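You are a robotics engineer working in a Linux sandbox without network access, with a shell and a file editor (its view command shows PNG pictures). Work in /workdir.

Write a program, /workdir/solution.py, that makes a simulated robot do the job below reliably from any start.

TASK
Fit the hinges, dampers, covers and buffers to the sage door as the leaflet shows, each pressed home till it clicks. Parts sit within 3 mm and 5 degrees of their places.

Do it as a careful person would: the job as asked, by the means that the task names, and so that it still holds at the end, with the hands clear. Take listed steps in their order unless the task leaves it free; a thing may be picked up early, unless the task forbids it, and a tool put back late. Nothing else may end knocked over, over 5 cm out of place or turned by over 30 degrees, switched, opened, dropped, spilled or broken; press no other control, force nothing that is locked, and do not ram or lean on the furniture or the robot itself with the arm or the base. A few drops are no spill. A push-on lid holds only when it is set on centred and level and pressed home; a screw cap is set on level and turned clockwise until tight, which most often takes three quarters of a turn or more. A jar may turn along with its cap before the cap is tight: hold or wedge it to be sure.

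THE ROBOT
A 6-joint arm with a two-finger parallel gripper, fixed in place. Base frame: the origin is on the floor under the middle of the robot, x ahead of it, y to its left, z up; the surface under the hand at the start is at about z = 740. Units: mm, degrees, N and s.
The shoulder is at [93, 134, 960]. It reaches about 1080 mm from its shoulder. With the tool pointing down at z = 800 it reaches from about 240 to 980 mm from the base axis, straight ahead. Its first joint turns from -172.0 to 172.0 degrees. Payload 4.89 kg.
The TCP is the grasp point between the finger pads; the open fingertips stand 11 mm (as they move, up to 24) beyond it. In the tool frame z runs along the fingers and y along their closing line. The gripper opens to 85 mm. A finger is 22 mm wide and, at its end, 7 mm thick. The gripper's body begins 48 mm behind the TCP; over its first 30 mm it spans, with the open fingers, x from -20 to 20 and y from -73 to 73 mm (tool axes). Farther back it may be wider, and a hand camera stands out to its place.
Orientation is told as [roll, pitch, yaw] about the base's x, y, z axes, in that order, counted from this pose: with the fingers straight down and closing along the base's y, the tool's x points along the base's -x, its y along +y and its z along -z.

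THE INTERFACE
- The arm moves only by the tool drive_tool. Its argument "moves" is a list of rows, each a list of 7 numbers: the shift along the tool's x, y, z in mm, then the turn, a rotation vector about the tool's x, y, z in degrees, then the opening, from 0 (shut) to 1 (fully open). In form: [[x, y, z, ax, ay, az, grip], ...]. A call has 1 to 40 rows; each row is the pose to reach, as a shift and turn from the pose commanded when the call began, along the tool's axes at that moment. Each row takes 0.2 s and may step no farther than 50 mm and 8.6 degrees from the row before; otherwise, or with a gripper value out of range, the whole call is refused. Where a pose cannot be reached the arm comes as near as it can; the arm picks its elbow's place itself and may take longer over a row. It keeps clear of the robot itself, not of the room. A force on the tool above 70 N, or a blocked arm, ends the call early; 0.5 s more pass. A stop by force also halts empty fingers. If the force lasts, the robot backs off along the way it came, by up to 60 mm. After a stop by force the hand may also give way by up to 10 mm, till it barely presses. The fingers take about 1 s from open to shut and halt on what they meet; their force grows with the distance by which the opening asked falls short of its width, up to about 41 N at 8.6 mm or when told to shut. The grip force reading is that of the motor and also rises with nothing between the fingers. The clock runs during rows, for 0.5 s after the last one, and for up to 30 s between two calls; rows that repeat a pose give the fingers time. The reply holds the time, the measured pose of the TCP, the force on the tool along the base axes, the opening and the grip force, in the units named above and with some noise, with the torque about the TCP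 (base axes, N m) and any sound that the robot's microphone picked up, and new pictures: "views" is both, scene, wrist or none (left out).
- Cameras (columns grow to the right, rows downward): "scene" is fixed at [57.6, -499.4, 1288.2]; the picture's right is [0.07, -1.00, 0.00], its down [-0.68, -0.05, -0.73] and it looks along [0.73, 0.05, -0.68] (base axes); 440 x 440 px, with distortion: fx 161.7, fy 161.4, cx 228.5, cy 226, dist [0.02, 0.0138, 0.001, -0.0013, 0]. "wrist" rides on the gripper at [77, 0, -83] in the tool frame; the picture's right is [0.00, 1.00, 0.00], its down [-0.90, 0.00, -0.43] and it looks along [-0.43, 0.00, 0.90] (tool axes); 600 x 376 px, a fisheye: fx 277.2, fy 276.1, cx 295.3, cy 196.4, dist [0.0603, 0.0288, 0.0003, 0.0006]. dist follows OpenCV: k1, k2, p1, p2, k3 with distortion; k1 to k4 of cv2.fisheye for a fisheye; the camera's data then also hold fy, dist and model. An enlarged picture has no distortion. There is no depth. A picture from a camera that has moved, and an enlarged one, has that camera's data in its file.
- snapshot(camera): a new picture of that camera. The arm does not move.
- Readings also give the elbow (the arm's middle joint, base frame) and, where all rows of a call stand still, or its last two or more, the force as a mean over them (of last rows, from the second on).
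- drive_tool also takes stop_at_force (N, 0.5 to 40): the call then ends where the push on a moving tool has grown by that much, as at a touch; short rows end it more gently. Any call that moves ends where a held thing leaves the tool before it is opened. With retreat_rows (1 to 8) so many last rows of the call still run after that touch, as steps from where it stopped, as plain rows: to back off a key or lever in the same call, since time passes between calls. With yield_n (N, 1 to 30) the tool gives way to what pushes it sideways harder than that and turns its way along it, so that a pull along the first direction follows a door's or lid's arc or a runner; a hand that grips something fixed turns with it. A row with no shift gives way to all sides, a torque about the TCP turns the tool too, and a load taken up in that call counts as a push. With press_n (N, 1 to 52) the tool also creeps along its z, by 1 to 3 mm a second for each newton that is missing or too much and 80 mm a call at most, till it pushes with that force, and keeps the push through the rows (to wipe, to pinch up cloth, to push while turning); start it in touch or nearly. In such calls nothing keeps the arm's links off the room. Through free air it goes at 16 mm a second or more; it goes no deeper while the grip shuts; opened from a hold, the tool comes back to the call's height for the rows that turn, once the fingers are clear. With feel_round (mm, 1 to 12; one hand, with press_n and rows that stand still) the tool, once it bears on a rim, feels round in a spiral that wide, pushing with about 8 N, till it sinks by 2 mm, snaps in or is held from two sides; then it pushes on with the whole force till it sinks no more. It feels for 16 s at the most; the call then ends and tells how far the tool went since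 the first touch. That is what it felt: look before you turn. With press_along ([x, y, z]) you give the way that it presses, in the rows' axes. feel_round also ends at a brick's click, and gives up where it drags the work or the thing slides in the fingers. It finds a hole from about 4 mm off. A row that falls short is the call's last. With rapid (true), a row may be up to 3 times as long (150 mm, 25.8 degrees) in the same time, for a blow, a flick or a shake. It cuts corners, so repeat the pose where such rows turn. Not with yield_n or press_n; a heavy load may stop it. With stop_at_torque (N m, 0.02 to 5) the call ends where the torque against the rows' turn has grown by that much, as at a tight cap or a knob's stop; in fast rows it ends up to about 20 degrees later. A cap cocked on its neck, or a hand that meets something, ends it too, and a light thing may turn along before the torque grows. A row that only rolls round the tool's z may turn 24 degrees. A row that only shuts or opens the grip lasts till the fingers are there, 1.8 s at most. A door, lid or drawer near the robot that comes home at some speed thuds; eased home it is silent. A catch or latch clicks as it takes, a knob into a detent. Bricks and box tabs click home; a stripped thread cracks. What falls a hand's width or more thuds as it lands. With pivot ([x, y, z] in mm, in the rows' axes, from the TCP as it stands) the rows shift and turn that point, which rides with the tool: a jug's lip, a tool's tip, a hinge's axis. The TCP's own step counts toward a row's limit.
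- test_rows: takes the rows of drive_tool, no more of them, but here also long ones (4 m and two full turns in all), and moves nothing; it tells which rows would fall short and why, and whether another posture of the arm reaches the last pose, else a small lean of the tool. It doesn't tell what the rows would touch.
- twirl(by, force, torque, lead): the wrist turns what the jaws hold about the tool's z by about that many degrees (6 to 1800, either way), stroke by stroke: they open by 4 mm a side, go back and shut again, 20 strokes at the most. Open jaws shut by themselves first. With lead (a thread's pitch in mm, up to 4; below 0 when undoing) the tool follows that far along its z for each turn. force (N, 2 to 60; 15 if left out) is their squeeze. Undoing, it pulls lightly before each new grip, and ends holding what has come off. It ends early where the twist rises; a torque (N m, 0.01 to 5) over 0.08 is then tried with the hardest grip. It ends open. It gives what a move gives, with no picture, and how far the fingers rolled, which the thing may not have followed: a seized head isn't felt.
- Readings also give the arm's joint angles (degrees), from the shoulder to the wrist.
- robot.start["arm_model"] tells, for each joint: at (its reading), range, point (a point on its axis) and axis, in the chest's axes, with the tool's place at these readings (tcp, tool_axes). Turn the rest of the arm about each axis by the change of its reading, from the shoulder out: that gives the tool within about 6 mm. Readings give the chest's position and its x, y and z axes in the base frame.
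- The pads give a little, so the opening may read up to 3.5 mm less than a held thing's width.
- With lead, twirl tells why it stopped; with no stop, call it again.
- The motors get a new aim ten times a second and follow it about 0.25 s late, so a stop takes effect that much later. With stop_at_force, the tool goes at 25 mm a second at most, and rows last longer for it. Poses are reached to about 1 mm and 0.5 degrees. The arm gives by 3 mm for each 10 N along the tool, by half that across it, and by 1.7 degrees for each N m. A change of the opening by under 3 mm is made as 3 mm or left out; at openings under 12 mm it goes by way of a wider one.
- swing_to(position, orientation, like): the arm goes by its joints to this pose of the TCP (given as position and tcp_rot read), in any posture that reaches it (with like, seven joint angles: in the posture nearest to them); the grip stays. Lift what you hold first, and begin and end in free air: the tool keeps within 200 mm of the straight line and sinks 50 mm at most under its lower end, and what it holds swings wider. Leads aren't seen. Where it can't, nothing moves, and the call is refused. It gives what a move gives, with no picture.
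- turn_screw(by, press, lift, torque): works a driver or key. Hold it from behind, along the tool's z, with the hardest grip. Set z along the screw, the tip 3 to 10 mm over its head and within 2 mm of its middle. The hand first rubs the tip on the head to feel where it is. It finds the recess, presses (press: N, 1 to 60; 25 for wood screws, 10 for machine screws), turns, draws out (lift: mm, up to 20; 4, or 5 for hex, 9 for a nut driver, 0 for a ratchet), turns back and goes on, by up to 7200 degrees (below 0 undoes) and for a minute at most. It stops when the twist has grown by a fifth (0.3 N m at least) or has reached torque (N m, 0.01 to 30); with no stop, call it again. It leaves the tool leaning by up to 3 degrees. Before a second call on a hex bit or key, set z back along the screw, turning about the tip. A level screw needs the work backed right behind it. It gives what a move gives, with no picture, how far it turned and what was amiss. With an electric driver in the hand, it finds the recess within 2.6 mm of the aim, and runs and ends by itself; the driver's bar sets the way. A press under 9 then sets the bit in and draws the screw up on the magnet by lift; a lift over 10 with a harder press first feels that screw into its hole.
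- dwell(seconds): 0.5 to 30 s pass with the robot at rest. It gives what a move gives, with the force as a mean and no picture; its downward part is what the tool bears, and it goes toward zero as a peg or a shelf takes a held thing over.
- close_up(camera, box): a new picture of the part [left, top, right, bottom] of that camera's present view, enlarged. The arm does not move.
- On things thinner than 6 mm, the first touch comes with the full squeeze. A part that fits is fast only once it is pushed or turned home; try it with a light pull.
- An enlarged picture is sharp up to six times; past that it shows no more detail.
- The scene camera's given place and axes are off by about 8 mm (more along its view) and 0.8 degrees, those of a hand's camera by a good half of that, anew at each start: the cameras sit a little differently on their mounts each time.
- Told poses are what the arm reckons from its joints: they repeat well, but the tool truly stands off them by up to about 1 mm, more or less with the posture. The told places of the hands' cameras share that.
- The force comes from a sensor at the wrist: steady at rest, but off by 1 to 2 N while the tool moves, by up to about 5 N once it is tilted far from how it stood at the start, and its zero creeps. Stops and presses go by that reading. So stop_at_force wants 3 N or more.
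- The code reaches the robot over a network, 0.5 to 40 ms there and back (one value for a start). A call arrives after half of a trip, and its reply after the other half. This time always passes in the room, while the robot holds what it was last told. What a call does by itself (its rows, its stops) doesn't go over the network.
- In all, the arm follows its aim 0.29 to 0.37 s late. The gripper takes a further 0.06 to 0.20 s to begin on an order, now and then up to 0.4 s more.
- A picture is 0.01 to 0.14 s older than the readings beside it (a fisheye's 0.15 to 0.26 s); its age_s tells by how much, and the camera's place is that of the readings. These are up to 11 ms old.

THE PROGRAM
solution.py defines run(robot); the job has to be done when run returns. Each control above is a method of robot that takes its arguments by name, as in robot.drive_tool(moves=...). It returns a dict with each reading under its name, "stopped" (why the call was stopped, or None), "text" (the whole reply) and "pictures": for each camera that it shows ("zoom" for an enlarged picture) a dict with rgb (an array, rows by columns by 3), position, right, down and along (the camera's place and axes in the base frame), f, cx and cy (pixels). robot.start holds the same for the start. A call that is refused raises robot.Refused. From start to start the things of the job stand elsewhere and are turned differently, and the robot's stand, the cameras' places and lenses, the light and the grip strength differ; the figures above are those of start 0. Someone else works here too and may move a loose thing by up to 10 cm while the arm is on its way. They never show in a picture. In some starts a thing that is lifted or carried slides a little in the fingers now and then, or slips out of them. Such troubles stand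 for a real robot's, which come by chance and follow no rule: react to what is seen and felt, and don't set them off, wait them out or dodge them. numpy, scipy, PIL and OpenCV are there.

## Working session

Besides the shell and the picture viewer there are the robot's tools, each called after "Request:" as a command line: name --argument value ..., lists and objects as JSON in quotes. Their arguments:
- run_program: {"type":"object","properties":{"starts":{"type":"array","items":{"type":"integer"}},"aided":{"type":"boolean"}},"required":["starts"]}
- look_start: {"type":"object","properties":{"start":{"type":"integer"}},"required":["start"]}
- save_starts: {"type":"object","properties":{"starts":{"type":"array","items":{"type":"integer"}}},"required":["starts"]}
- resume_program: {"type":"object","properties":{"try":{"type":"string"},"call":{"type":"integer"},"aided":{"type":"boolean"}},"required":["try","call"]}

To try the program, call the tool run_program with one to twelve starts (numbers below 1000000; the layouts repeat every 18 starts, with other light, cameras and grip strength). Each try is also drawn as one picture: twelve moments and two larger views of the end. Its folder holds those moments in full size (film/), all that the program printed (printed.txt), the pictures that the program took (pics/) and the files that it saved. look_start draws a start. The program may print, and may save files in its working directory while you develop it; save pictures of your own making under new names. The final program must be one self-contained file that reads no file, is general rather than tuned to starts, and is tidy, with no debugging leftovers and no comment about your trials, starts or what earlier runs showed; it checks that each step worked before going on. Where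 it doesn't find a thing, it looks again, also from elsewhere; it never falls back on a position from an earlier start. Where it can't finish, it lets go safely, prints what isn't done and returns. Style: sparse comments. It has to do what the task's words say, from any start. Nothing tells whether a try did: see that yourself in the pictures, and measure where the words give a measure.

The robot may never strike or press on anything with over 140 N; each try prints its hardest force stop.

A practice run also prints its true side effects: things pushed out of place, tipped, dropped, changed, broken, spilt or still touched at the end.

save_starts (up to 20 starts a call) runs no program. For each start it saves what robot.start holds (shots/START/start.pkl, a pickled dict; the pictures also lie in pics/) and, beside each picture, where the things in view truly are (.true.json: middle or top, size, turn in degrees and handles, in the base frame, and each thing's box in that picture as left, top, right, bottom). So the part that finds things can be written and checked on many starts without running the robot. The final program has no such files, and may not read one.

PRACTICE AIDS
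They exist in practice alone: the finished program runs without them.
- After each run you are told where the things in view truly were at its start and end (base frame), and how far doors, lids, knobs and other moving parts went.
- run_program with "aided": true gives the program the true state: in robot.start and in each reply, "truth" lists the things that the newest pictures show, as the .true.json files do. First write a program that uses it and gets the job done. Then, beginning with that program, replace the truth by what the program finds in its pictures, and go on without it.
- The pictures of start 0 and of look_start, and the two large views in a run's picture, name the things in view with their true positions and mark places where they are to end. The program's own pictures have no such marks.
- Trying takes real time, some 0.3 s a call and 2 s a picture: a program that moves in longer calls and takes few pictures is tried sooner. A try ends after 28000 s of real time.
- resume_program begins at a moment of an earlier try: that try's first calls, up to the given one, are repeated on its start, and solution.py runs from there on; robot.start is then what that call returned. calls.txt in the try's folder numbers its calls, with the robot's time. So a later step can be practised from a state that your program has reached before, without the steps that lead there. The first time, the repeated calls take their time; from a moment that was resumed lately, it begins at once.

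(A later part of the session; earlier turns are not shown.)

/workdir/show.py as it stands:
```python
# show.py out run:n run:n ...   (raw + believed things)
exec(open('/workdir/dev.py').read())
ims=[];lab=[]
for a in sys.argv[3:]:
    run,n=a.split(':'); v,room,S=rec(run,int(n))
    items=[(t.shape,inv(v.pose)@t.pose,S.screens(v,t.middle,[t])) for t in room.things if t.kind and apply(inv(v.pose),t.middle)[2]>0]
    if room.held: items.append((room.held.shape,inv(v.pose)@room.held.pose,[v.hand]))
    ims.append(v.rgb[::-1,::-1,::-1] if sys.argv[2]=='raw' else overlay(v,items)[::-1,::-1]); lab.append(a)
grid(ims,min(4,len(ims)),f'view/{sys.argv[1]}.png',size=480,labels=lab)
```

```bash
cd /workdir; awk '/===== left buffer/,/===== right buffer/' runs/038_start413/log.txt | cut -c1-180; awk '/===== right cup/,/===== left damper/' runs/038_start415/log.txt | cut -c1-180; echo; for f in runs/03[3478]*/log.txt; do awk '/===== (left|right) buffer/{b=1} b&&/fit BUFFER_HOLE/{h=1} b&&/in hand/{y=$0; sub(/.*in hand \[/,"",y); sub(/\].*/,"",y)} h&&/touch/{t=$0; sub(/.*touch /,"",t); sub(/ .*/,"",t); split(y,a," "); printf "%s/%s ", t, a[2]; h=0}' $f; done
```

```text
[ 389.3 c231 v46] ===== left buffer
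[ 389.3 c231 v46] pick fit buffer [-232.7  192.1  -38.9] cost 153 w 12.3 open 32 lean 12/80 [-20.25   0.    15.81]
[ 392.8 c233 v47]   fit BUFFER [-0.06 -0.56  1.53 -0.86  0.02 -0.03] 0.96
[ 397.8 c236 v47]   touch -0.09 lat [0.08 0.58] True
[ 397.8 c236 v47]   fit BUFFER [ 0.01  0.01 -0.23 -0.11  0.   -0.  ] 0.96
[ 401.7 c239 v47]   picked True width 11.9 34.4 [ 0.28  0.   -0.02 -0.   -0.24  0.  ]
[ 410.0 c242 v48]   in hand [ 1.1  -0.05  0.05  0.    0.36  0.01] 1.0 free [ 0.98 -0.04  0.09  0.    0.96  0.  ] 1.0
[ 410.0 c242 v48]   took [ 1.1  -0.05  0.05  0.    0.36  0.01]
[ 410.0 c242 v48]   fit BUFFER_HOLE [1.19 0.13 0.   0.   0.   0.  ] 1.0
[ 410.0 c242 v48]   fit BUFFER_HOLE [-0.2   0.11 -0.    0.    0.    0.  ] 1.0
[ 416.0 c246 v48]   touch 8.16 lat [-0.42 -0.19] True
[ 417.8 c247 v48]   push 6 [ 0.48 -0.89  9.26] F [-0.5  3.   5.6] w 11.9
[ 419.6 c248 v48]   push 6 [-0.23  1.91  8.56] F [-0.9  3.1  6.1] w 11.9
[ 421.5 c249 v48]   push 6 [-0.02 -1.79  8.36] F [-1.   3.3  5.8] w 11.9
[ 423.3 c250 v48]   push 6 [2.27 2.21 8.86] F [-1.4  3.1  5.9] w 11.9
[ 425.1 c251 v48]   push 6 [-2.33  1.51  9.06] F [-1.   2.5  5.7] w 11.9
[ 426.9 c252 v48]   push 6 [ 0.98 -3.29  8.66] F [-0.9  3.4  6.4] w 11.9
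[ 428.7 c253 v48]   push 6 [3.77 1.51 8.46] F [-1.1  3.1  6.3] w 11.9
[ 429.9 c254 v48]   push 6 [0.48 0.41 8.66] F [-1.08  3.05  5.98] w 11.9
[ 429.9 c254 v48] !!! left buffer: the buffer didn't find its seat
[ 431.1 c255 v48] set down [-246.9  200.3  -19.5]
[ 444.1 c260 v48]   touch -0.2 lat [ 0.3 -0.2] True
[ 446.9 c262 v48] inspect [-233.6  193.2  -38. ]
[ 455.0 c267 v50]   identify [-232.5  192.7  -38. ] 149 8 0.06 -> (0.99, 'buffer', array([-233. ,  192.2,  -39.8]), array([1., 0., 0.])) 1.0s
[ 455.0 c267 v50] pick fit buffer [-233.   192.2  -39.8] cost 176 w 12.3 open 32 lean 10/80 [-20.25   0.    15.81]
[ 459.3 c269 v51]   fit BUFFER [0. 0. 0. 0. 0. 0.] 0.0
[ 459.3 c269 v51]   grip 11.9
[ 459.3 c269 v51] !!! left buffer: the buffer isn't where it was
[ 460.6 c270 v51] inspect [-233.   192.2  -38. ]
[ 465.0 c274 v53] inspect [-326.6  211.3  -38. ]
[ 469.0 c278 v55]   identify [-324.6  211.1  -38. ] 144 8 -0.01 -> (0.96, 'buffer', array([-324.6,  210.6,  -39.8]), array([1., 0., 0.])) 1.1s
[ 469.0 c278 v55] pick turn buffer [-324.6  210.6  -39.8] cost 0 w 12.3 open 32 lean 0/0 [-20.15   0.     3.1 ]
[ 477.4 c281 v56]   fit BUFFER [-0.   -0.16  0.51 -0.75  0.    0.  ] 1.0
[ 482.6 c284 v56]   touch 0.0 lat [0.09 0.46] True
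[ 482.6 c284 v56]   fit BUFFER [-0.01  0.   -0.1  -0.04  0.    0.  ] 1.0
[ 486.7 c287 v56]   picked True width 12.2 34.4 [ 0.27  0.   -0.3   0.   -0.    0.  ]
[ 486.7 c287 v56] set down [-1.9  0.  20.3]
[ 495.6 c291 v56]   touch -0.49 lat [-0.19  0.3 ] True
[ 498.1 c293 v56] pick fit buffer [0.  0.  0.2] cost 151 w 12.3 open 32 lean 10/80 [-20.25   0.    15.81]
[ 499.6 c295 v57]   fit BUFFER [-0.    0.73  0.63 -0.01  0.    0.  ] 0.94
[ 504.8 c298 v57]   touch -0.02 lat [0.15 0.23] True
[ 504.8 c298 v57]   fit BUFFER [-0.01  0.   -0.17 -0.02  0.    0.  ] 0.94
[ 508.7 c301 v57]   picked True width 12.2 35.0 [ 0.58  0.   -0.59  0.   -0.3   0.  ]
[ 515.5 c304 v58]   in hand [ 0.52 -0.08  0.01  0.   -0.08  0.02] 0.95 free [ 0.64 -0.08 -0.02  0.   -0.64  0.03] 0.96
[ 515.5 c304 v58]   took [ 0.52 -0.08  0.01  0.   -0.08  0.02]
[ 515.5 c304 v58]   fit BUFFER_HOLE [1.11 0.02 0.   0.   0.   0.  ] 1.0
[ 515.5 c304 v58]   fit BUFFER_HOLE [-0.27  0.   -0.    0.    0.    0.  ] 1.0
[ 521.0 c307 v58]   touch 1.73 lat [-0.11  0.15] True
[ 522.6 c308 v58]   push 16 [-0.21  0.15  1.33] F [-0.62  2.66 14.27] w 12.2
[ 524.2 c309 v58]    heard  snap
[ 524.2 c309 v58]   push 23 [-0.21  0.75  0.33] F [-0.65  2.5  20.04] w 12.2
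[ 525.9 c310 v58]   push 2 [0.09 0.75 1.23] F [-1.15  2.57  6.16] w 12.2
[ 528.7 c312 v58] ===== right buffer
[ 310.8 c163 v40] ===== right cup cover
[ 310.8 c163 v40] pick turn cup cover [439.7 169.6 -41.7] cost 116 w 67.6 open 84 lean 22/70 [  0.    -5.95 -15.83]
[ 315.1 c165 v41]   fit CUP_COVER [ 0.24  2.67  0.06 -0.    0.    0.01] 0.81
[ 315.1 c165 v41]   fit CUP_COVER [-0.26  1.87 -0.03 -0.01 -0.   -0.02] 0.77
[ 315.1 c165 v41]   picked False width 84.5 0.0 False
[ 315.1 c165 v41] pick turn cup cover [437.9 170.2 -41.7] cost 101 w 67.6 open 84 lean 22/70 [  0.     5.95 -15.83]
[ 317.6 c167 v42]   fit CUP_COVER [-0.21  0.22  0.02 -0.01  0.    0.17] 0.78
[ 323.2 c170 v42]   touch -0.23 lat [-0.07 -0.04] True
[ 323.2 c170 v42]   fit CUP_COVER [ 0.13 -0.45  0.02 -0.   -0.   -0.03] 0.78
[ 328.2 c173 v42]   picked True width 68.0 29.5 [-0.34  0.    0.09  0.   -0.14  0.  ]
[ 328.2 c173 v42] set down [  8.2 -96.1  17. ]
[ 342.1 c178 v42]   touch 2.19 lat [ 0.14 -0.59] True
[ 344.6 c180 v42] pick turn cup cover [ -0.  -82.   11.1] cost 94 w 67.6 open 84 lean 40/50 [ 0.   12.15 16.57]
[ 350.9 c182 v43]   fit CUP_COVER [-0.37  0.03  0.65  0.   -0.9  -0.  ] 0.75
[ 359.5 c187 v43]   picked True width 68.0 29.3 [-0.36  0.    0.38  0.   -0.    0.  ]
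[ 359.5 c187 v43] set down [-0.  12.1 14.1]
[ 371.4 c192 v43]   touch 1.37 lat [ 0.22 -0.14] True
[ 374.3 c194 v43] pick fit cup cover [-0. -0. -2.] cost 27 w 67.6 open 84 lean 0/0 [ 0.    0.   14.63]
[ 376.3 c196 v44]   fit CUP_COVER [0.57 0.05 0.01 0.   0.   0.58] 0.52
[ 382.1 c199 v44]   touch -0.25 lat [-0.34 -0.06] True
[ 382.1 c199 v44]   fit CUP_COVER [-0.14  0.19  0.   -0.   -0.   -0.  ] 0.51
[ 387.2 c202 v44]   picked True width 68.0 30.0 [0.59 0.   0.24 0.   0.1  0.  ]
[ 390.7 c205 v45]   in hand [-0.33 -0.1  -0.01 -0.03  0.05  0.19] 0.47 free [-2.89  0.41  5.15 -0.08 11.11  0.12] 0.94
[ 390.7 c205 v45]   took [-2.89  0.41  5.15 -0.08 11.11  0.12]
[ 390.7 c205 v45]   fit HINGE [ 0.25  0.36 -0.   -0.   -0.    0.08] 0.85
[ 390.7 c205 v45]   fit HINGE [-0.1   0.01 -0.   -0.   -0.    0.08] 0.84
[ 396.1 c208 v45]   touch -1.7 lat [-0.38  0.52] False
[ 397.8 c209 v45]   push 16 [-0.3   0.44 -1.8 ] F [-2.79 -1.9  13.65] w 68.0
[ 399.5 c210 v45]   push 23 [-0.23  0.52 -1.9 ] F [-4.51 -2.99 22.21] w 68.0
[ 401.2 c211 v45]   push 29 [-0.16  0.44 -2.6 ] F [-4.14 -2.72 26.73] w 68.0
[ 402.9 c212 v45]   push 2 [-0.3   0.16 -2.5 ] F [ 0.03 -0.47  6.78] w 68.0
[ 405.9 c215 v46]   fit CUP_COVER [-0.48 -2.99 -0.34  0.94 -0.23 -0.03] 0.82
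[ 405.9 c215 v46] !!! right cup cover: the cup cover left its seat
[ 407.3 c216 v46] inspect [110.6  74.3   8. ]
[ 411.2 c220 v48]   identify [114.6  69.9   8. ] 327 34 -0.91 -> None 13.5s
[ 428.2 c222 v49]   identify [119.   39.3   2. ] 556 54 -0.88 -> None 24.4s
[ 456.9 c226 v51]   identify perch [110.6  75.5   8. ] 0 24 -0.5 -> (1.44, 'cup cover', array([110.9,  70.8,   6.7]), array([ 0.  , -0.23,  0.97])) 3.2s
[ 456.9 c226 v51]   identify perch [110.6 109.5  21. ] 0 24 -0.5 -> None 6.3s
[ 456.9 c226 v51]   identify perch [110.5 132.5  21. ] 0 24 -0.5 -> None 4.8s
[ 456.9 c226 v51]   identify perch [110.5 155.5  21. ] 0 24 -0.5 -> None 5.3s
[ 456.9 c226 v51] pick turn cup cover [110.9  70.8   6.7] cost 60 w 67.6 open 84 lean 27/50 [  0.    10.21 -11.67]
[ 482.3 c229 v52]   fit CUP_COVER [-0.    2.33 -0.1  -0.27  0.03 -0.25] 0.79
[ 482.3 c229 v52]   fit CUP_COVER [-0.01  0.66 -0.99 -9.87 -0.44  0.51] 0.7
[ 490.3 c234 v52]   picked True width 68.0 29.8 [-0.04  0.   -0.02  0.    0.03  0.  ]
[ 490.3 c234 v52] set down [-0.  12.2 15.3]
[ 503.6 c240 v52]   touch 2.53 lat [0.22 0.27] True
[ 506.2 c242 v52] pick turn cup cover [-0.  -0.   5.1] cost 90 w 67.6 open 84 lean 40/50 [ 0.   12.15 16.57]
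[ 510.5 c244 v53]   fit CUP_COVER [ 0.09 -0.02 -1.04 -0.   -1.63 -0.  ] 0.68
[ 516.4 c247 v53]   touch -0.21 lat [-0.29 -0.19] True
[ 516.4 c247 v53]   fit CUP_COVER [ 0.11 -0.01 -0.19 -0.    1.14 -0.  ] 0.6
[ 521.8 c250 v53]   picked True width 68.0 29.7 [0.08 0.   0.23 0.   0.1  0.  ]
[ 521.8 c250 v53] set down [-0.  12.1 14.1]
[ 531.8 c254 v53]   touch -0.13 lat [ 0.43 -0.21] True
[ 534.3 c256 v53] pick fit cup cover [-0. -0. -2.] cost 42 w 67.6 open 84 lean 0/0 [ 0.    0.   14.63]
[ 539.8 c259 v54]   fit CUP_COVER [ 0.29  0.95  0.02 -0.   -0.   -0.12] 0.97
[ 539.8 c259 v54]   fit CUP_COVER [-0.29 -0.95  0.01  0.   -0.   -0.19] 0.69
[ 545.6 c262 v54]   touch -0.15 lat [-0.27  0.24] True
[ 545.6 c262 v54]   fit CUP_COVER [ 0.01 -0.17  0.05 -0.   -0.    0.01] 0.97
[ 550.8 c265 v54]   picked True width 68.0 28.3 [ 0.02  0.    0.29  0.    0.1  -0.  ]
[ 554.0 c268 v55]   in hand [ 0.15 -0.26  0.01 -0.05 -0.06  0.15] 1.0 free [-0.02 -0.18  0.25 -0.06 -0.3   0.14] 1.0
[ 554.0 c268 v55]   took [ 0.15 -0.26  0.01 -0.05 -0.06  0.15]
[ 554.0 c268 v55]   fit HINGE [-0.81  0.79 -0.    0.    0.   -0.01] 0.88
[ 554.0 c268 v55]   fit HINGE [-0.11  0.09 -0.    0.    0.   -0.01] 0.88
[ 559.2 c271 v55]   touch 1.3 lat [-0.06  0.22] True
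[ 560.9 c272 v55]   push 16 [0.08 0.65 1.  ] F [-1.98 -1.17 12.98] w 68.0
[ 562.6 c273 v55]    heard  snap
[ 562.6 c273 v55]   push 23 [-0.13  0.58 -0.1 ] F [-3.56 -2.63 21.08] w 68.0
[ 564.3 c274 v55]   push 2 [-0.13  0.58  0.  ] F [-0.46 -0.71  5.58] w 68.0
[ 567.0 c276 v55] ===== left damper

1.04/0.13 5.84/0.15 0.59/-0.13 0.98/-0.16 5.22/-0.47 6.67/-0.5 0.46/-0.36 6.39/-0.57 1.25/-0.56 1.29/0.13 6.18/0.13 1.21/-0.46 2.03/-0.52 0.52/0.6 6.13/0.62 1.34/-0.01 0.99/0.02 4.14/-0.22 6.54/-0.12 5.42/-0.32 0.17/-0.31 5.28/-0.38 0.69/-0.45 1.34/-0.43 0.22/-0.55 5.89/0.13 5.83/0.15 6.19/-0.09 1.3/-0.04 1.31/-0.21 7.04/-0.16 2.12/0.68 7.53/0.71 0.88/0.02 1.13/-0. 1.54/-0.21 6.97/-0.25 1.04/-0.17 0.75/-0.15 1.88/-0.14 1.24/-0.14 0.71/-0.28 0.83/-0.25 1.85/0.03 7.7/0.03 5.93/-0.08 0.28/-0.12 5.55/-0.73 0.62/-0.72 1.86/0.27 6.7/0.2 0.89/-0.11 6.81/-0.09 0.49/-0.08 6.01/-0.13 7.32/-0.54 7.41/-0.48 0.52/0.1 -0.29/0.21 1.23/-0.79 1.08/-0.83 7.34/-0.93 1.65/-0.77 1.98/-0.9 6.43/-0.41 2.38/-0.45 0.45/0.25 7.27/0.25 6.87/-0.25 6.87/-0.27 0.47/-0.66 0.34/-0.57 0.98/-0.3 0.59/-0.27 1.37/-0.28 6.52/-0.19 8.16/-0.05 1.73/-0.08 1.13/-0.15 5.93/0.09 6.06/0.08 6.7/-0.26 1.73/-0.27 1.13/-0.34 0.73/-0.31 0.31/0.33 0.06/0.37 6.52/0.39 6.44/0.38 0.89/-0.45 6.23/-0.5 5.83/-0.13 1.61/-0.13 0.88/-0.14 7.91/-0.14 0.75/-0.01 0.29/-0. 6.62/0.28 1.2/0.34 
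```

View /workdir/runs/038_start415/film.png

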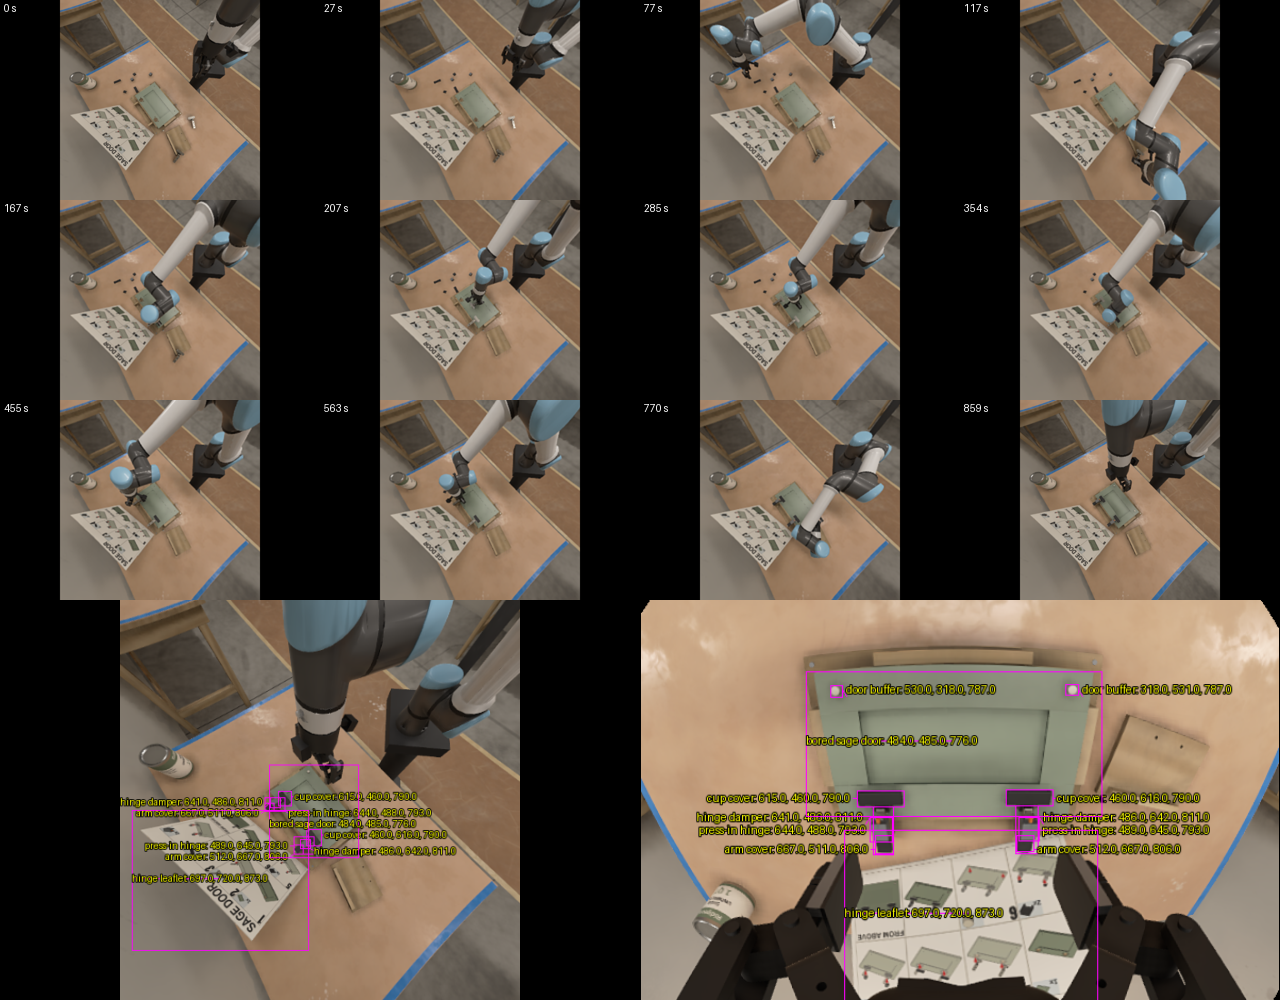

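```bash
cd /workdir; export OMP_NUM_THREADS=1; python show.py o ov 037_start403:42 037_start403:43 037_start403:44 037_start403:58 038_start415:42 038_start415:43 038_start415:44 038_start415:53
```

```text
(no output)
```

View /workdir/view/o.png

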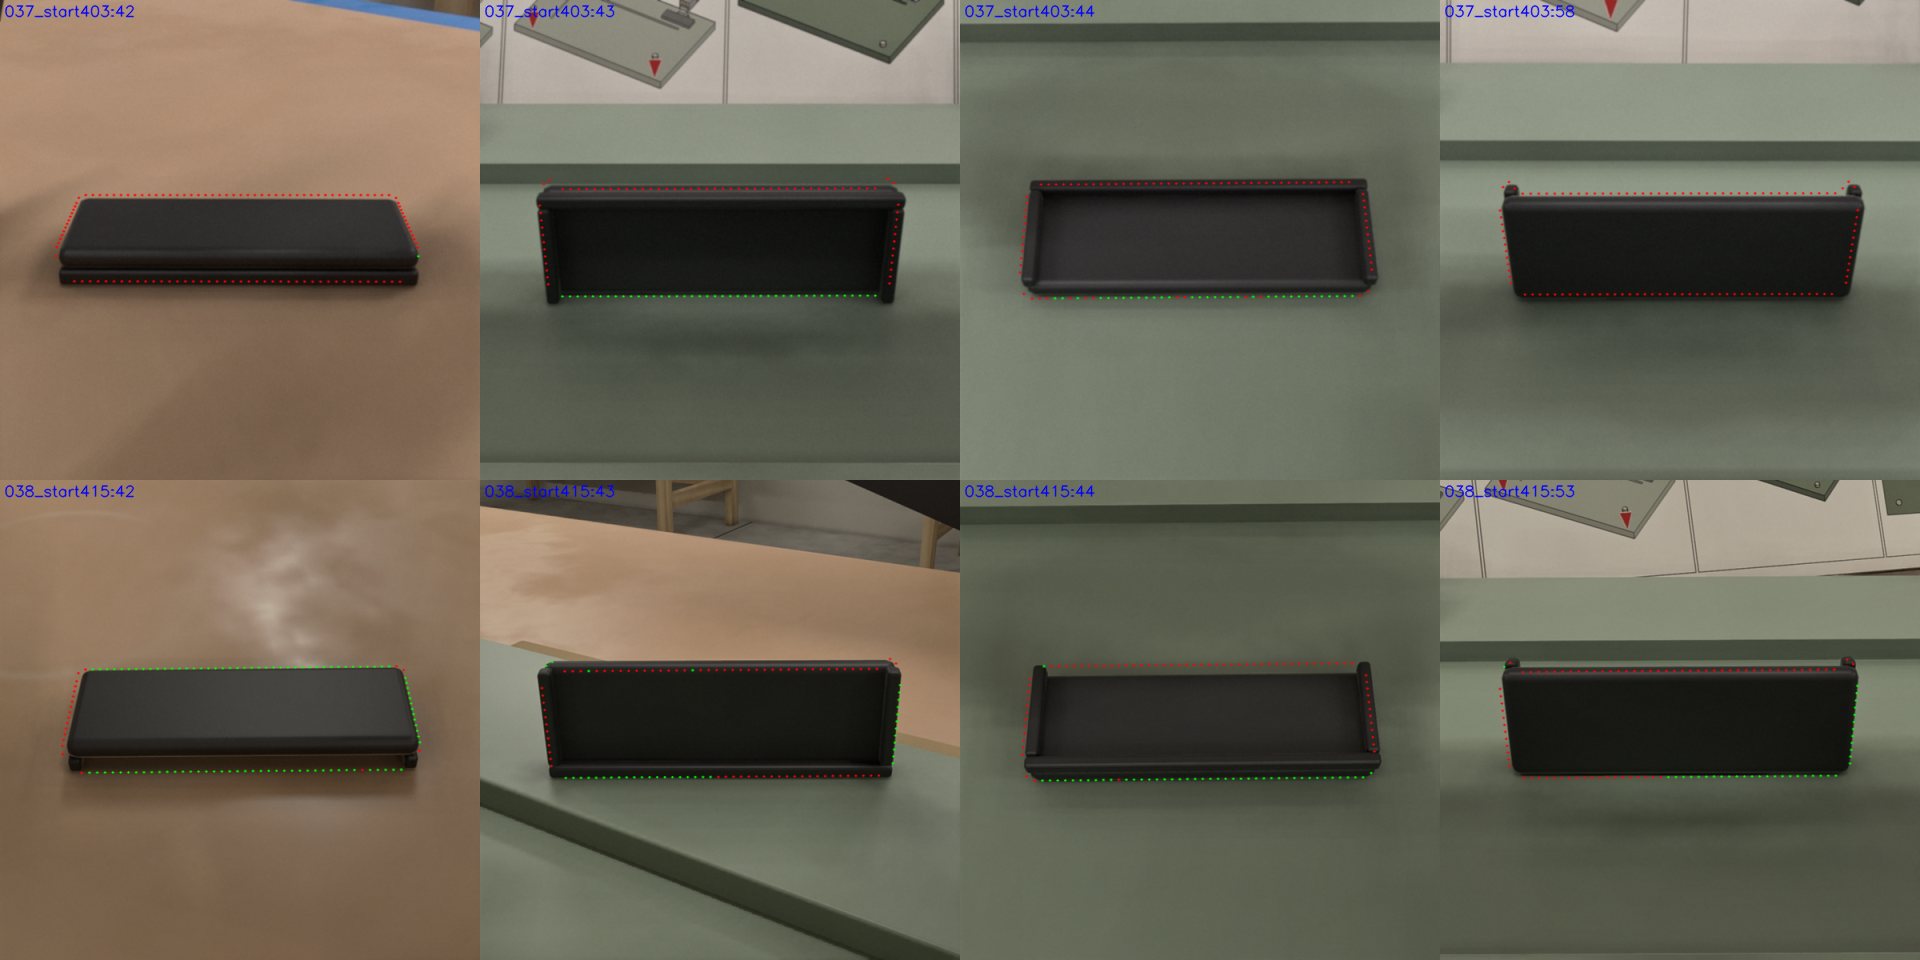

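```bash
cd /workdir && cat mk.sh && wc -l src/*.py && cat src/m_job.py
```

```text
#!/bin/bash
cat /workdir/src/*.py "$@" > /workdir/solution.py
   72 src/a_geom.py
  113 src/b_shape.py
   54 src/c_models.py
  197 src/d_view.py
  186 src/e_arm.py
  171 src/f_room.py
  107 src/g_door.py
   64 src/h_kinds.py
  205 src/i_sight.py
  157 src/j_plan.py
  150 src/k_scout.py
  261 src/l_hand.py
  123 src/m_job.py
 1860 total
# ---------------------------------------------------------------- the job

SIDES = ("left", "right")
STAGES = [(0, 0, -6), (0, -82, 0), (-60, -5, -6), (60, -5, -6), (-70, -82, 0), (70, -82, 0)]


class Job:
    def __init__(self, arm, room):
        self.arm, self.room = arm, room
        self.scout = Scout(arm, room)
        self.planner = Planner(arm, room)
        self.hand = Hand(arm, room, self.scout.sight, self.planner)
        self.hinges = [None, None]

    def mark(self, kind, side):
        """What a part is fitted to: a hole in the door, or a hinge."""
        if kind is HINGES:
            return Thing(BORE, self.scout.door @ shift(*BORES[side], 0))
        if kind is BUFFERS:
            return Thing(BUFFER_HOLE, self.scout.door @ shift(*BUFFER_HOLES[side], 0))
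        return self.hinges[side]

    def stages(self, part):
        """The places on the door that are free to lay a part down."""
        others = [t for t in self.room.things if t.kind and t is not part]
        return [p for p in apply(self.scout.door, STAGES) if all(t.distances(p[None])[0] > 50 for t in others)]

    def places(self, part, stage, rest):
        """The ways in which a part can lie at a stage on a given side, other than as it lies now."""
        kind, found = part.kind, []
        for yaw in range(0, 360, 30):
            T = flat(*stage, heading(self.scout.door[:3, 0]) + yaw) @ rest
            corners = apply(T, kind.shape.corners)
            feet = corners[corners[:, 2] < stage[2] + 3] - 4 * EZ
            borne = self.room.distances(feet).max() < 0 and self.room.distances(corners, [part]).min() > -0.5
            if borne and min(norm(twist(inv(part.pose @ same) @ T)) for same in kind.turns) > 70:
                found.append(T)
        return found

    def regrip(self, part):
        """A plan that lays a part down handier: the usual way up, nearer to that, or at least elsewhere."""
        kind, stages = part.kind, self.stages(part)
        up = part.pose[2, :3]
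        now = np.argmin([min(norm((rest @ same)[2, :3] - up) for same in kind.turns) for rest in kind.rests])
        for rest in kind.rests[:1] + kind.rests[kind.usual:now + 1]:
            choices = [places for places in (self.places(part, stage, rest) for stage in stages) if places]
            for slight, places in product((False, True), choices[:2]):
                plan = self.planner.plan(part, places, False, slight)
                if plan:
                    return plan
        return None

    def rescue(self, part):
        stages = [stage for stage in self.stages(part) if norm(stage - part.middle) > 30]
        return self.planner.rescue(part, pose(stages[0], self.scout.door[:3, :3])) if stages else None

    def choose(self, kind, seat):
        """A loose part and the plan for it. One that lies in the way comes first."""
        loose = [t for t in self.room.things if t.kind and not t.fitted]
        near = [t for t in loose if t.distances(apply(seat, kind.shape.corners)).min() < 25]
        methods = (lambda part: self.planner.plan(part, [seat], True), self.regrip, self.rescue)
        for parts, method in product((near, loose), methods):
            options = [(part, method(part)) for part in parts if part.kind is kind]
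            if any(plan for _, plan in options):
                return min((option for option in options if option[1]), key=lambda option: option[1].cost)
        for part in loose:
            if part.kind is kind or part in near:
                self.room.lose(part)
        raise Lacking(f"no {kind.name} to be had")

    def attempt(self, kind, side):
        """Takes one part up and fits it, or lays it down for a better grip. Returns it if it is fitted."""
        self.scout.restock(kind)
        mark = self.mark(kind, side)
        part, plan = self.choose(kind, mark.pose @ kind.seat)
        grip = part.pose @ plan.grip
        try:
            if not self.hand.pick(part, plan):
                return None
            if plan.purpose == "fit":
                return self.hand.insert(mark, inv(mark.pose) @ plan.goal)
            self.hand.set_down(plan.goal @ plan.grip, plan.goal)
        except Trouble:
            self.planner.failed.append(grip)
            raise
        if plan.purpose == "free":
            self.room.lose(part)
        return None

    def fit(self, kind, side):
        """True once a part of this kind sits at this side."""
        patience = 20 if self.mark(kind, side) else 0
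        while patience > 0:
            patience -= 1
            try:
                part = self.attempt(kind, side)
            except (Trouble, self.arm.robot.Refused) as trouble:
                print(f"{SIDES[side]} {kind.name}: {trouble}")
                self.hand.back_off()
                patience -= 6 * isinstance(trouble, Lacking)
                continue
            if part:
                if kind is HINGES:
                    self.hinges[side] = part
                return True
        return False


def run(robot):
    arm = Arm(robot)
    room = Room(arm)
    todo = list(product(KINDS, (0, 1)))
    try:
        job = Job(arm, room)
        for kind, side in list(todo):
            if job.fit(kind, side):
                todo.remove((kind, side))
        room.look_at(job.scout.door[:3, 3], 400, [heading(job.scout.door[:3, 3])], [70, 60, 50])
    except (Trouble, robot.Refused) as trouble:
        print(trouble)
        arm.follow(arm.line(shift(0, 0, 60) @ arm.tool))
    undone = ", ".join(f"{SIDES[side]} {kind.name}" for kind, side in todo)
    print(f"not fitted: {undone}" if undone else "all parts are fitted")
```

```bash
cd /workdir && cat src/i_sight.py src/h_kinds.py
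```

```text
# ---------------------------------------------------------------- finding things

# how far a pose may be off: on the level, in height, in tilt and in heading
LYING, LEANING, SEATED, LOOSE = (4, 0.2, 0.1, 8), (5, 6, 9, 8), (1.5, 0.05, 0.05, 0.8), (2, 1, 2, 3)
CLOSING = (3, 2, 1.5, 1, 0.7)
UPRIGHT, TILTS = [np.eye(4)], [turn(axis, a) for axis in (EX, EY) for a in (-25, 25)]
# the ways a part may lie: the usual way up or not, level or not, how tilted, and the score that ends the search
STANCES = [(True, True, UPRIGHT, 0.92), (False, True, UPRIGHT, 0.9), (True, False, UPRIGHT, 0.85),
           (False, False, UPRIGHT, 0.8), (True, False, TILTS, 0.8), (False, False, TILTS, 0.8)]
# where a part can lie on a fitted hinge: how far along it, and at which heights
PERCHES = [(-12, [2]), (22, [15, 23]), (45, [15, 23]), (68, [15, 23])]
Spot = namedtuple("Spot", "patch uv point area radius light levels whole under", defaults=[None])


class Sight:
    """Finds the things on the table in pictures."""

    def __init__(self, arm, room, door, hue):
        self.arm, self.room, self.door, self.hue = arm, room, door, hue

    def scale(self, view):
        """Pixels to the millimetre in the middle of a picture."""
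        return view.f[0] / norm(view.onto(view.centre, self.room.table)[0] - view.pose[:3, 3])

    def screens(self, view, spot, without=()):
        near = [t for t in self.room.things if t not in without and t.distances(spot[None])[0] < 60]
        held = [(self.room.held.shape, inv(self.arm.eye) @ self.room.hold)] if self.room.held else []
        return [view.hand] + held + [(t.shape, inv(view.pose) @ t.pose) for t in near]

    def fit(self, views, shape, guess, spread, reaches, without=()):
        """The pose near guess in which a shape fits the pictures, and the share of its edges that do."""
        middle = apply(guess, shape.middle)

        def moved(x):
            return shift(*middle) @ nudge(x) @ shift(*-middle) @ guess

        jobs = [(view, shape, self.screens(view, middle, without)) for view in views]
        spread = np.array(spread)[[0, 0, 1, 2, 2, 3]]
        x, share = align(jobs, lambda x: [inv(view.pose) @ moved(x) for view in views], spread, reaches)
        return moved(x), share

    def refit(self, view, part):
        """Corrects the pose of a loose part from a new picture. False if it isn't there."""
        spread = LYING if self.room.lies_flat(part) else LEANING
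        guesses = [part.pose] + [part.pose @ twin for twin in part.twins if abs(part.pose[2, 2]) > 0.9]
        fits = [self.fit([view], part.shape, guess, spread, CLOSING, [part]) for guess in guesses]
        # a seam can pass for an outline, so of two that fit the one that covers more wins
        scores = [share * view.silhouette(part.shape, inv(view.pose) @ T).sum() for T, share in fits]
        best = np.argmax([1.03 * scores[0]] + scores[1:])
        T, share = fits[best]
        if share > 0.5:
            part.move(T)
            part.twins = [] if best else part.twins
        return share > 0.5

    def locate(self, view, mark):
        """Corrects the pose of a hole or a fitted hinge from a close picture."""
        slid = search(view, view.edge_map(3), mark.shape, [mark.pose], 6, 0.5)[0]
        T, share = max((self.fit([view], mark.shape, guess, SEATED, reaches, [mark])
                        for guess, reaches in ((mark.pose, CLOSING), (slid, (1, 0.7, 0.7)))), key=lambda f: f[1])
        if share > 0.4:
            mark.move(T)

    def back_to_front(self, view, T):
        """True if the skirt of a cup cover, held up at T, is open on the wrong side."""
        near = np.sign(apply(inv(T), view.pose[:3, 3])[1])
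        x, z = np.meshgrid(np.arange(24, 34.6, 0.25), np.arange(4, -9, -0.25))

        def leg(side):
            """How clearly an end of the skirt hangs down alone, as it does on the open side."""
            uv = view.project(apply(T, np.c_[side * x.ravel(), np.full(x.size, 10.5 * near), z.ravel()]))
            tones = cv2.remap(view.tones(1.0), uv.astype(np.float32).reshape(*x.shape, 2), None, cv2.INTER_LINEAR)
            unlike = cv2.blur(np.linalg.norm((tones - np.median(tones[:8], (0, 1))) * [0.3, 1, 1], axis=2), (3, 8))
            beside, end = np.median(unlike[:, x[0] < 28], axis=1), unlike[:, x[0] > 29].min(1)
            return ((beside - end) / (beside + 0.1)).max()

        return (min(leg(-1), leg(1)) > 0.37) != (near > 0)

    def covered(self, view, things):
        mask = np.zeros(view.size[::-1], bool)
        for thing in things:
            mask |= view.silhouette(thing.shape, inv(view.pose) @ thing.pose, 5)
        return mask

    def grey(self, view):
        """The pixels that are neither table, wood nor door, nor belong to a known thing."""
        tones = hues(view.rgb, 1.0) - self.hue
        warm, green, light = tones.transpose(2, 0, 1)
        small = np.clip(cv2.resize(warm, (100, 100), interpolation=cv2.INTER_AREA) * 200 + 128, 0, 255)
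        window = min(61, int(self.scale(view) * 90 * 100 / view.size[0]) | 1)
        around = (cv2.resize(cv2.medianBlur(small.astype(np.uint8), window), warm.shape[::-1]) - 128.0) / 200
        back = inv(view.pose)
        on_door = view.silhouette(SLAB, back @ self.door, 3)
        not_door, not_table = (green < 0.04) | (light < -0.7), (warm < around - 0.07) | (warm < -0.2)
        mask = (warm < -0.11) & np.where(on_door, not_door, not_table)
        mask &= ~view.silhouette(*view.hand, 6) & ~view.silhouette(SCREWS, back @ self.door, 2)
        mask &= ~self.covered(view, [t for t in self.room.things if t.shape not in (JIG, REST)])
        return cv2.morphologyEx(mask.astype(np.uint8), cv2.MORPH_OPEN, np.ones((3, 3))), tones

    def levels(self, view, uv):
        """The heights of the surfaces on which something may lie that shows at some pixels."""
        return [z for z in self.room.levels() if any(abs(self.room.ground(p) - z) < 1 for p in view.onto(uv, z + 6))]

    def spots(self, view):
        """The unexplained grey patches of a part's size, largest first."""
        mask, tones = self.grey(view)
        eye = view.pose[:3, 3]
        join = int(7 * self.scale(view)) | 1
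        count, labels = cv2.connectedComponents(cv2.morphologyEx(mask, cv2.MORPH_CLOSE, np.ones((join, join))))
        bench = (tones[..., 0] > -0.12) | view.silhouette(SLAB, inv(view.pose) @ self.door)
        hand = view.silhouette(*view.hand, 8)
        found = []
        for label in range(1, count):
            patch = (labels == label) & (mask > 0)
            uv = np.argwhere(patch)[:, ::-1]
            if len(uv) < 20 or view.rays(uv.mean(0))[0, 2] > -0.4:
                continue
            middle = (uv.min(0) + uv.max(0)) / 2
            core = ring([*middle, 0], 5 * self.scale(view), 4)[:, :2]
            point = view.onto(middle, max(self.levels(view, core), default=self.room.table) + 8)[0]
            pixel = norm(point - eye) / view.f[0] * (view.rays(middle)[0] @ view.pose[:3, 2]) ** 1.5
            area, radius = len(uv) * pixel ** 2, np.linalg.norm(uv - middle, axis=1).max() * pixel
            rim = (cv2.dilate(patch.astype(np.uint8), np.ones((11, 11))) > 0) & (labels != label)
            reachable = norm(point[:2]) < 1200 and norm((point - self.arm.kin.base)[:2]) > 200
            if reachable and 40 < area < 6500 and radius < 120 and bench[rim].mean() > 0.55:
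                levels = self.levels(view, np.vstack([core, uv[::len(uv) // 12]])) or [self.room.table]
                found.append(Spot(patch, middle, point, area, radius, np.median(tones[patch][:, 2]), levels,
                                  view.inside(uv, 2).all() and not hand[patch].any()))
        return sorted(found, key=lambda spot: -spot.area)

    def perches(self, view, hinge):
        """Spots on a fitted hinge, where a part that lies on it makes no patch of its own."""
        for y, heights in PERCHES:
            point = apply(hinge.pose, [0, y, heights[0] + 6])
            uv = view.project(point)[0]
            patch = cv2.circle(np.zeros(view.size[::-1], np.uint8), [int(v) for v in uv], 3, 1, -1) > 0
            if patch.any():
                yield Spot(patch, uv, point, 0, 24, -0.5, hinge.pose[2, 3] + np.array(heights), True, hinge)

    def guesses(self, view, edge_map, spot, kind, usual, tilts):
        """The likeliest poses of a part at a spot, for each way that it may lie."""
        size = norm(np.ptp(kind.shape.corners, axis=0)) / 2
        if not kind.light[0] < spot.light < kind.light[1] or not 0.4 * size < spot.radius < 4 * size:
            return
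        reach = max((0.3 if usual else 0.55) * size, spot.radius - 0.5 * size, 0.9 * size - spot.radius)
        for rest, tilt, z in product(kind.rests[:kind.usual] if usual else kind.rests[kind.usual:], tilts, spot.levels):
            rest = resting(kind.shape, -(tilt @ rest)[2, :3])
            z += 5 * (kind is HINGES)
            x, y, _ = view.onto(spot.uv, z + apply(rest, kind.shape.middle)[2])[0]
            poses = [flat(x, y, z, yaw) @ rest for yaw in range(0, 360, 10)]
            yield from search(view, edge_map, kind.shape, poses, reach, max(1.5, reach / 9))[:3]

    def identify(self, views, spot, kinds):
        """The score, kind and pose of the part that best explains a spot in the last of some pictures."""
        view = views[-1]
        edge_map = view.edge_map(max(2, round(1.3 * self.scale(view))))
        mask, tones = self.grey(view)
        # the sides of a black part take on the colour of the wood round them
        mask = (mask > 0) | (tones[..., 2] < -1)
        if spot.under:
            mask = ~self.covered(view, [t for t in self.room.things if t.kind and t is not spot.under])

        def judge(kind, guess, level):
            size = norm(np.ptp(kind.shape.corners, axis=0)) / 2
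            T, share = self.fit(views, kind.shape, guess, LYING if level and kind is not HINGES else LEANING,
                                [1 + size / 14, 1 + size / 20, 2, 1.5, 1, 1])
            covered = view.silhouette(kind.shape, inv(view.pose) @ T)
            filled = mask[covered].mean() / (0.55 if kind is HINGES else 0.8) if covered.any() else 0
            score = share * min(1, filled) * (0.6 + 0.4 * covered[spot.patch].mean()) + 0.06 * level
            if kind in COVERS and score > 0.5:
                score += max(0, np.mean([relief(v, kind.shape, T) for v in views]) - 0.1)
            return score, kind, T

        best = (0.65 if spot.under else 0.55, None, None)
        for usual, level, tilts, enough in STANCES[::2] if spot.under else STANCES:
            for kind in kinds:
                if usual and level or len(self.room.parts(kind)) < 2:
                    found = [judge(kind, T, level) for T in self.guesses(view, edge_map, spot, kind, usual, tilts)]
                    best = max([best] + found, key=lambda f: f[0])
            if best[0] > enough - 0.2 * (best[1] is HINGES):
                break
        _, kind, T = best
        if kind in COVERS:
            middle = shift(*kind.shape.middle)
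            flips = [T @ middle @ turn(axis, 180) @ inv(middle) for axis in (EX, EY, EZ)]
            best = max([best] + [judge(kind, F, level) for F in flips for level in (True, False)], key=lambda f: f[0])
        return best

    def fixture(self, view, shape, guesses, reach, without=()):
        """The best fit of a large thing that stands on the table."""
        found = search(view, view.edge_map(4), shape, guesses, reach, 6)[:4]
        fits = [self.fit([view], shape, T, [8, 0.2, 0.1, 4], [8, 5, 3, 2], without) for T in found]
        return max(fits, key=lambda f: f[1])

    def wood(self, view):
        """The area and the middle of the largest patch of wood beside the jig."""
        warm, green, _ = (hues(view.rgb, 2.0) - self.hue).transpose(2, 0, 1)
        mask = (warm > -0.06) & (green > 0.025) & ~view.silhouette(JIG, inv(view.pose) @ self.door, 5)
        mask &= ~view.silhouette(*view.hand, 6)
        mask = cv2.morphologyEx(mask.astype(np.uint8), cv2.MORPH_OPEN, np.ones((9, 9)))
        count, _, stats, middles = cv2.connectedComponentsWithStats(mask)
        patches = [(stats[i, 4], view.onto(middles[i], self.room.table + 12)[0]) for i in range(1, count)]
        return max([p for p in patches if norm(p[1][:2]) < 1200], key=lambda p: p[0], default=(0, None))


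# ---------------------------------------------------------------- the kinds of parts

class Jaw:
    """Two opposite faces to hold a part by.

    size is a face's half extent across and along the fingers, depth how far past its middle the tips go.
    """

    def __init__(self, middle, width, size, depth, axes=np.eye(4)):
        self.frame = shift(*middle) @ axes @ GRIP
        self.width, self.depth = width, depth
        self.face = apply(self.frame, [(x, 0, z) for x in np.linspace(-size[0], size[0], 11)
                                       for z in np.linspace(-size[1], size[1], 11)])


class Kind:
    """A kind of part.

    downs are the ways it may lie, as the direction in its own frame that points down, the handiest first.
    turns leave it as it is; twins leave it looking much the same. It is fitted with its first jaw, at one
    of the pitches, to a seat in the frame of its hole or hinge, and pressed home at spot. hold is the least
    share of a face that the pads must cover, slant how steep the jaws' closing line may be.
    """

    def __init__(self, name, shape, light, downs, jaws, spot, seat=(0, 0, 0), usual=1, turns=(0,), twins=(), hold=0.35,
                 slant=0.45, pitches=(0, 10, -10, 20, -20)):
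        self.name, self.shape, self.light, self.jaws, self.spot, self.pitches = name, shape, light, jaws, spot, pitches
        self.seat, self.usual, self.hold, self.slant = shift(*seat), usual, hold, slant
        self.turns = [turn(EZ, a) for a in turns]
        self.twins = [turn(EZ, a) for a in twins]
        self.rests = [resting(shape, down) for down in downs]


def resting(shape, down):
    """The pose of a shape that lies over the origin of a level plane."""
    T = turn(unit(np.cross(down, -EZ) + 1e-6 * EX), angle(down, -EZ))
    x, y, _ = apply(T, shape.middle)
    return shift(-x, -y, -apply(T, shape.corners)[:, 2].min()) @ T


CROSS = turn(EZ, 90)
HINGES = Kind("hinge", HINGE, (-0.9, 0.9),
              [(0, 0.3, -0.954), -EZ, (0, -0.35, -0.94), (0.3, 0.2, -0.93), (-0.3, 0.2, -0.93),
               (0, -0.77, -0.64), (0, -0.56, 0.83), EZ, (0.68, 0, 0.73), (-0.68, 0, 0.73),
               (0.97, 0.26, 0), (-0.97, 0.26, 0)],
              [Jaw((0, y, 15), 17.8, (11, 7), 6) for y in (28, 46, 64)]
              + [Jaw((x, -11, 1), 20, (4, 1), 4, CROSS) for x in (-23, 23)], (0, -12, 2), usual=5, slant=0.6)
CUP_COVERS = Kind("cup cover", CUP_COVER, (-2.5, -0.3), [-EZ, -EY, EY, EZ],
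                  [Jaw((0, 0, 0.5), 67.6, (11, 4), 2.8), Jaw((0, 0, 0.5), 22.6, (11, 4), 2.8, CROSS)],
                  (0, -1, 4.5), (0, -13.2, 3.5), twins=(180,))
DAMPERS = Kind("damper", DAMPER, (-1.1, 0.3), [-EZ, EY, EX, -EX, EZ],
               [Jaw((0, 0, 2.6), 23.4, (12, 10), 6.6), Jaw((0, -4, 7.5), 37.8, (3, 3), 5, CROSS),
                Jaw((0, 0, 2.6), 20.9, (12, 11), 9, turn(EY, 90))],
               (0, 0, 13.1), (0, 28.35, 22), twins=(180,))
ARM_COVERS = Kind("arm cover", ARM_COVER, (-2.5, -0.3), [-EZ, EX, EY, EZ],
                  [Jaw((0, 0, -2.2), 23.4, (12, 5.7), 3.8), Jaw((0, 0, -2.2), 27.8, (11, 5.7), 3.8, CROSS)],
                  (0, 0, 3.5), (0, 60.45, 22), turns=(0, 180), twins=(90,))
BUFFERS = Kind("buffer", BUFFER, (-0.8, 0.9), [EX, EZ, -EZ],
               [Jaw((0, 0, 3.1), 12.3, (0, 3), 4), Jaw((0, 0, -3.8), 4.7, (0, 2.2), 3)],
               (0, 0, 9.2), usual=2, hold=0.7, slant=0.1, turns=range(0, 360, 10), pitches=(0, 80, -80))
COVERS = (CUP_COVERS, ARM_COVERS)
KINDS = [HINGES, CUP_COVERS, DAMPERS, ARM_COVERS, BUFFERS]
```

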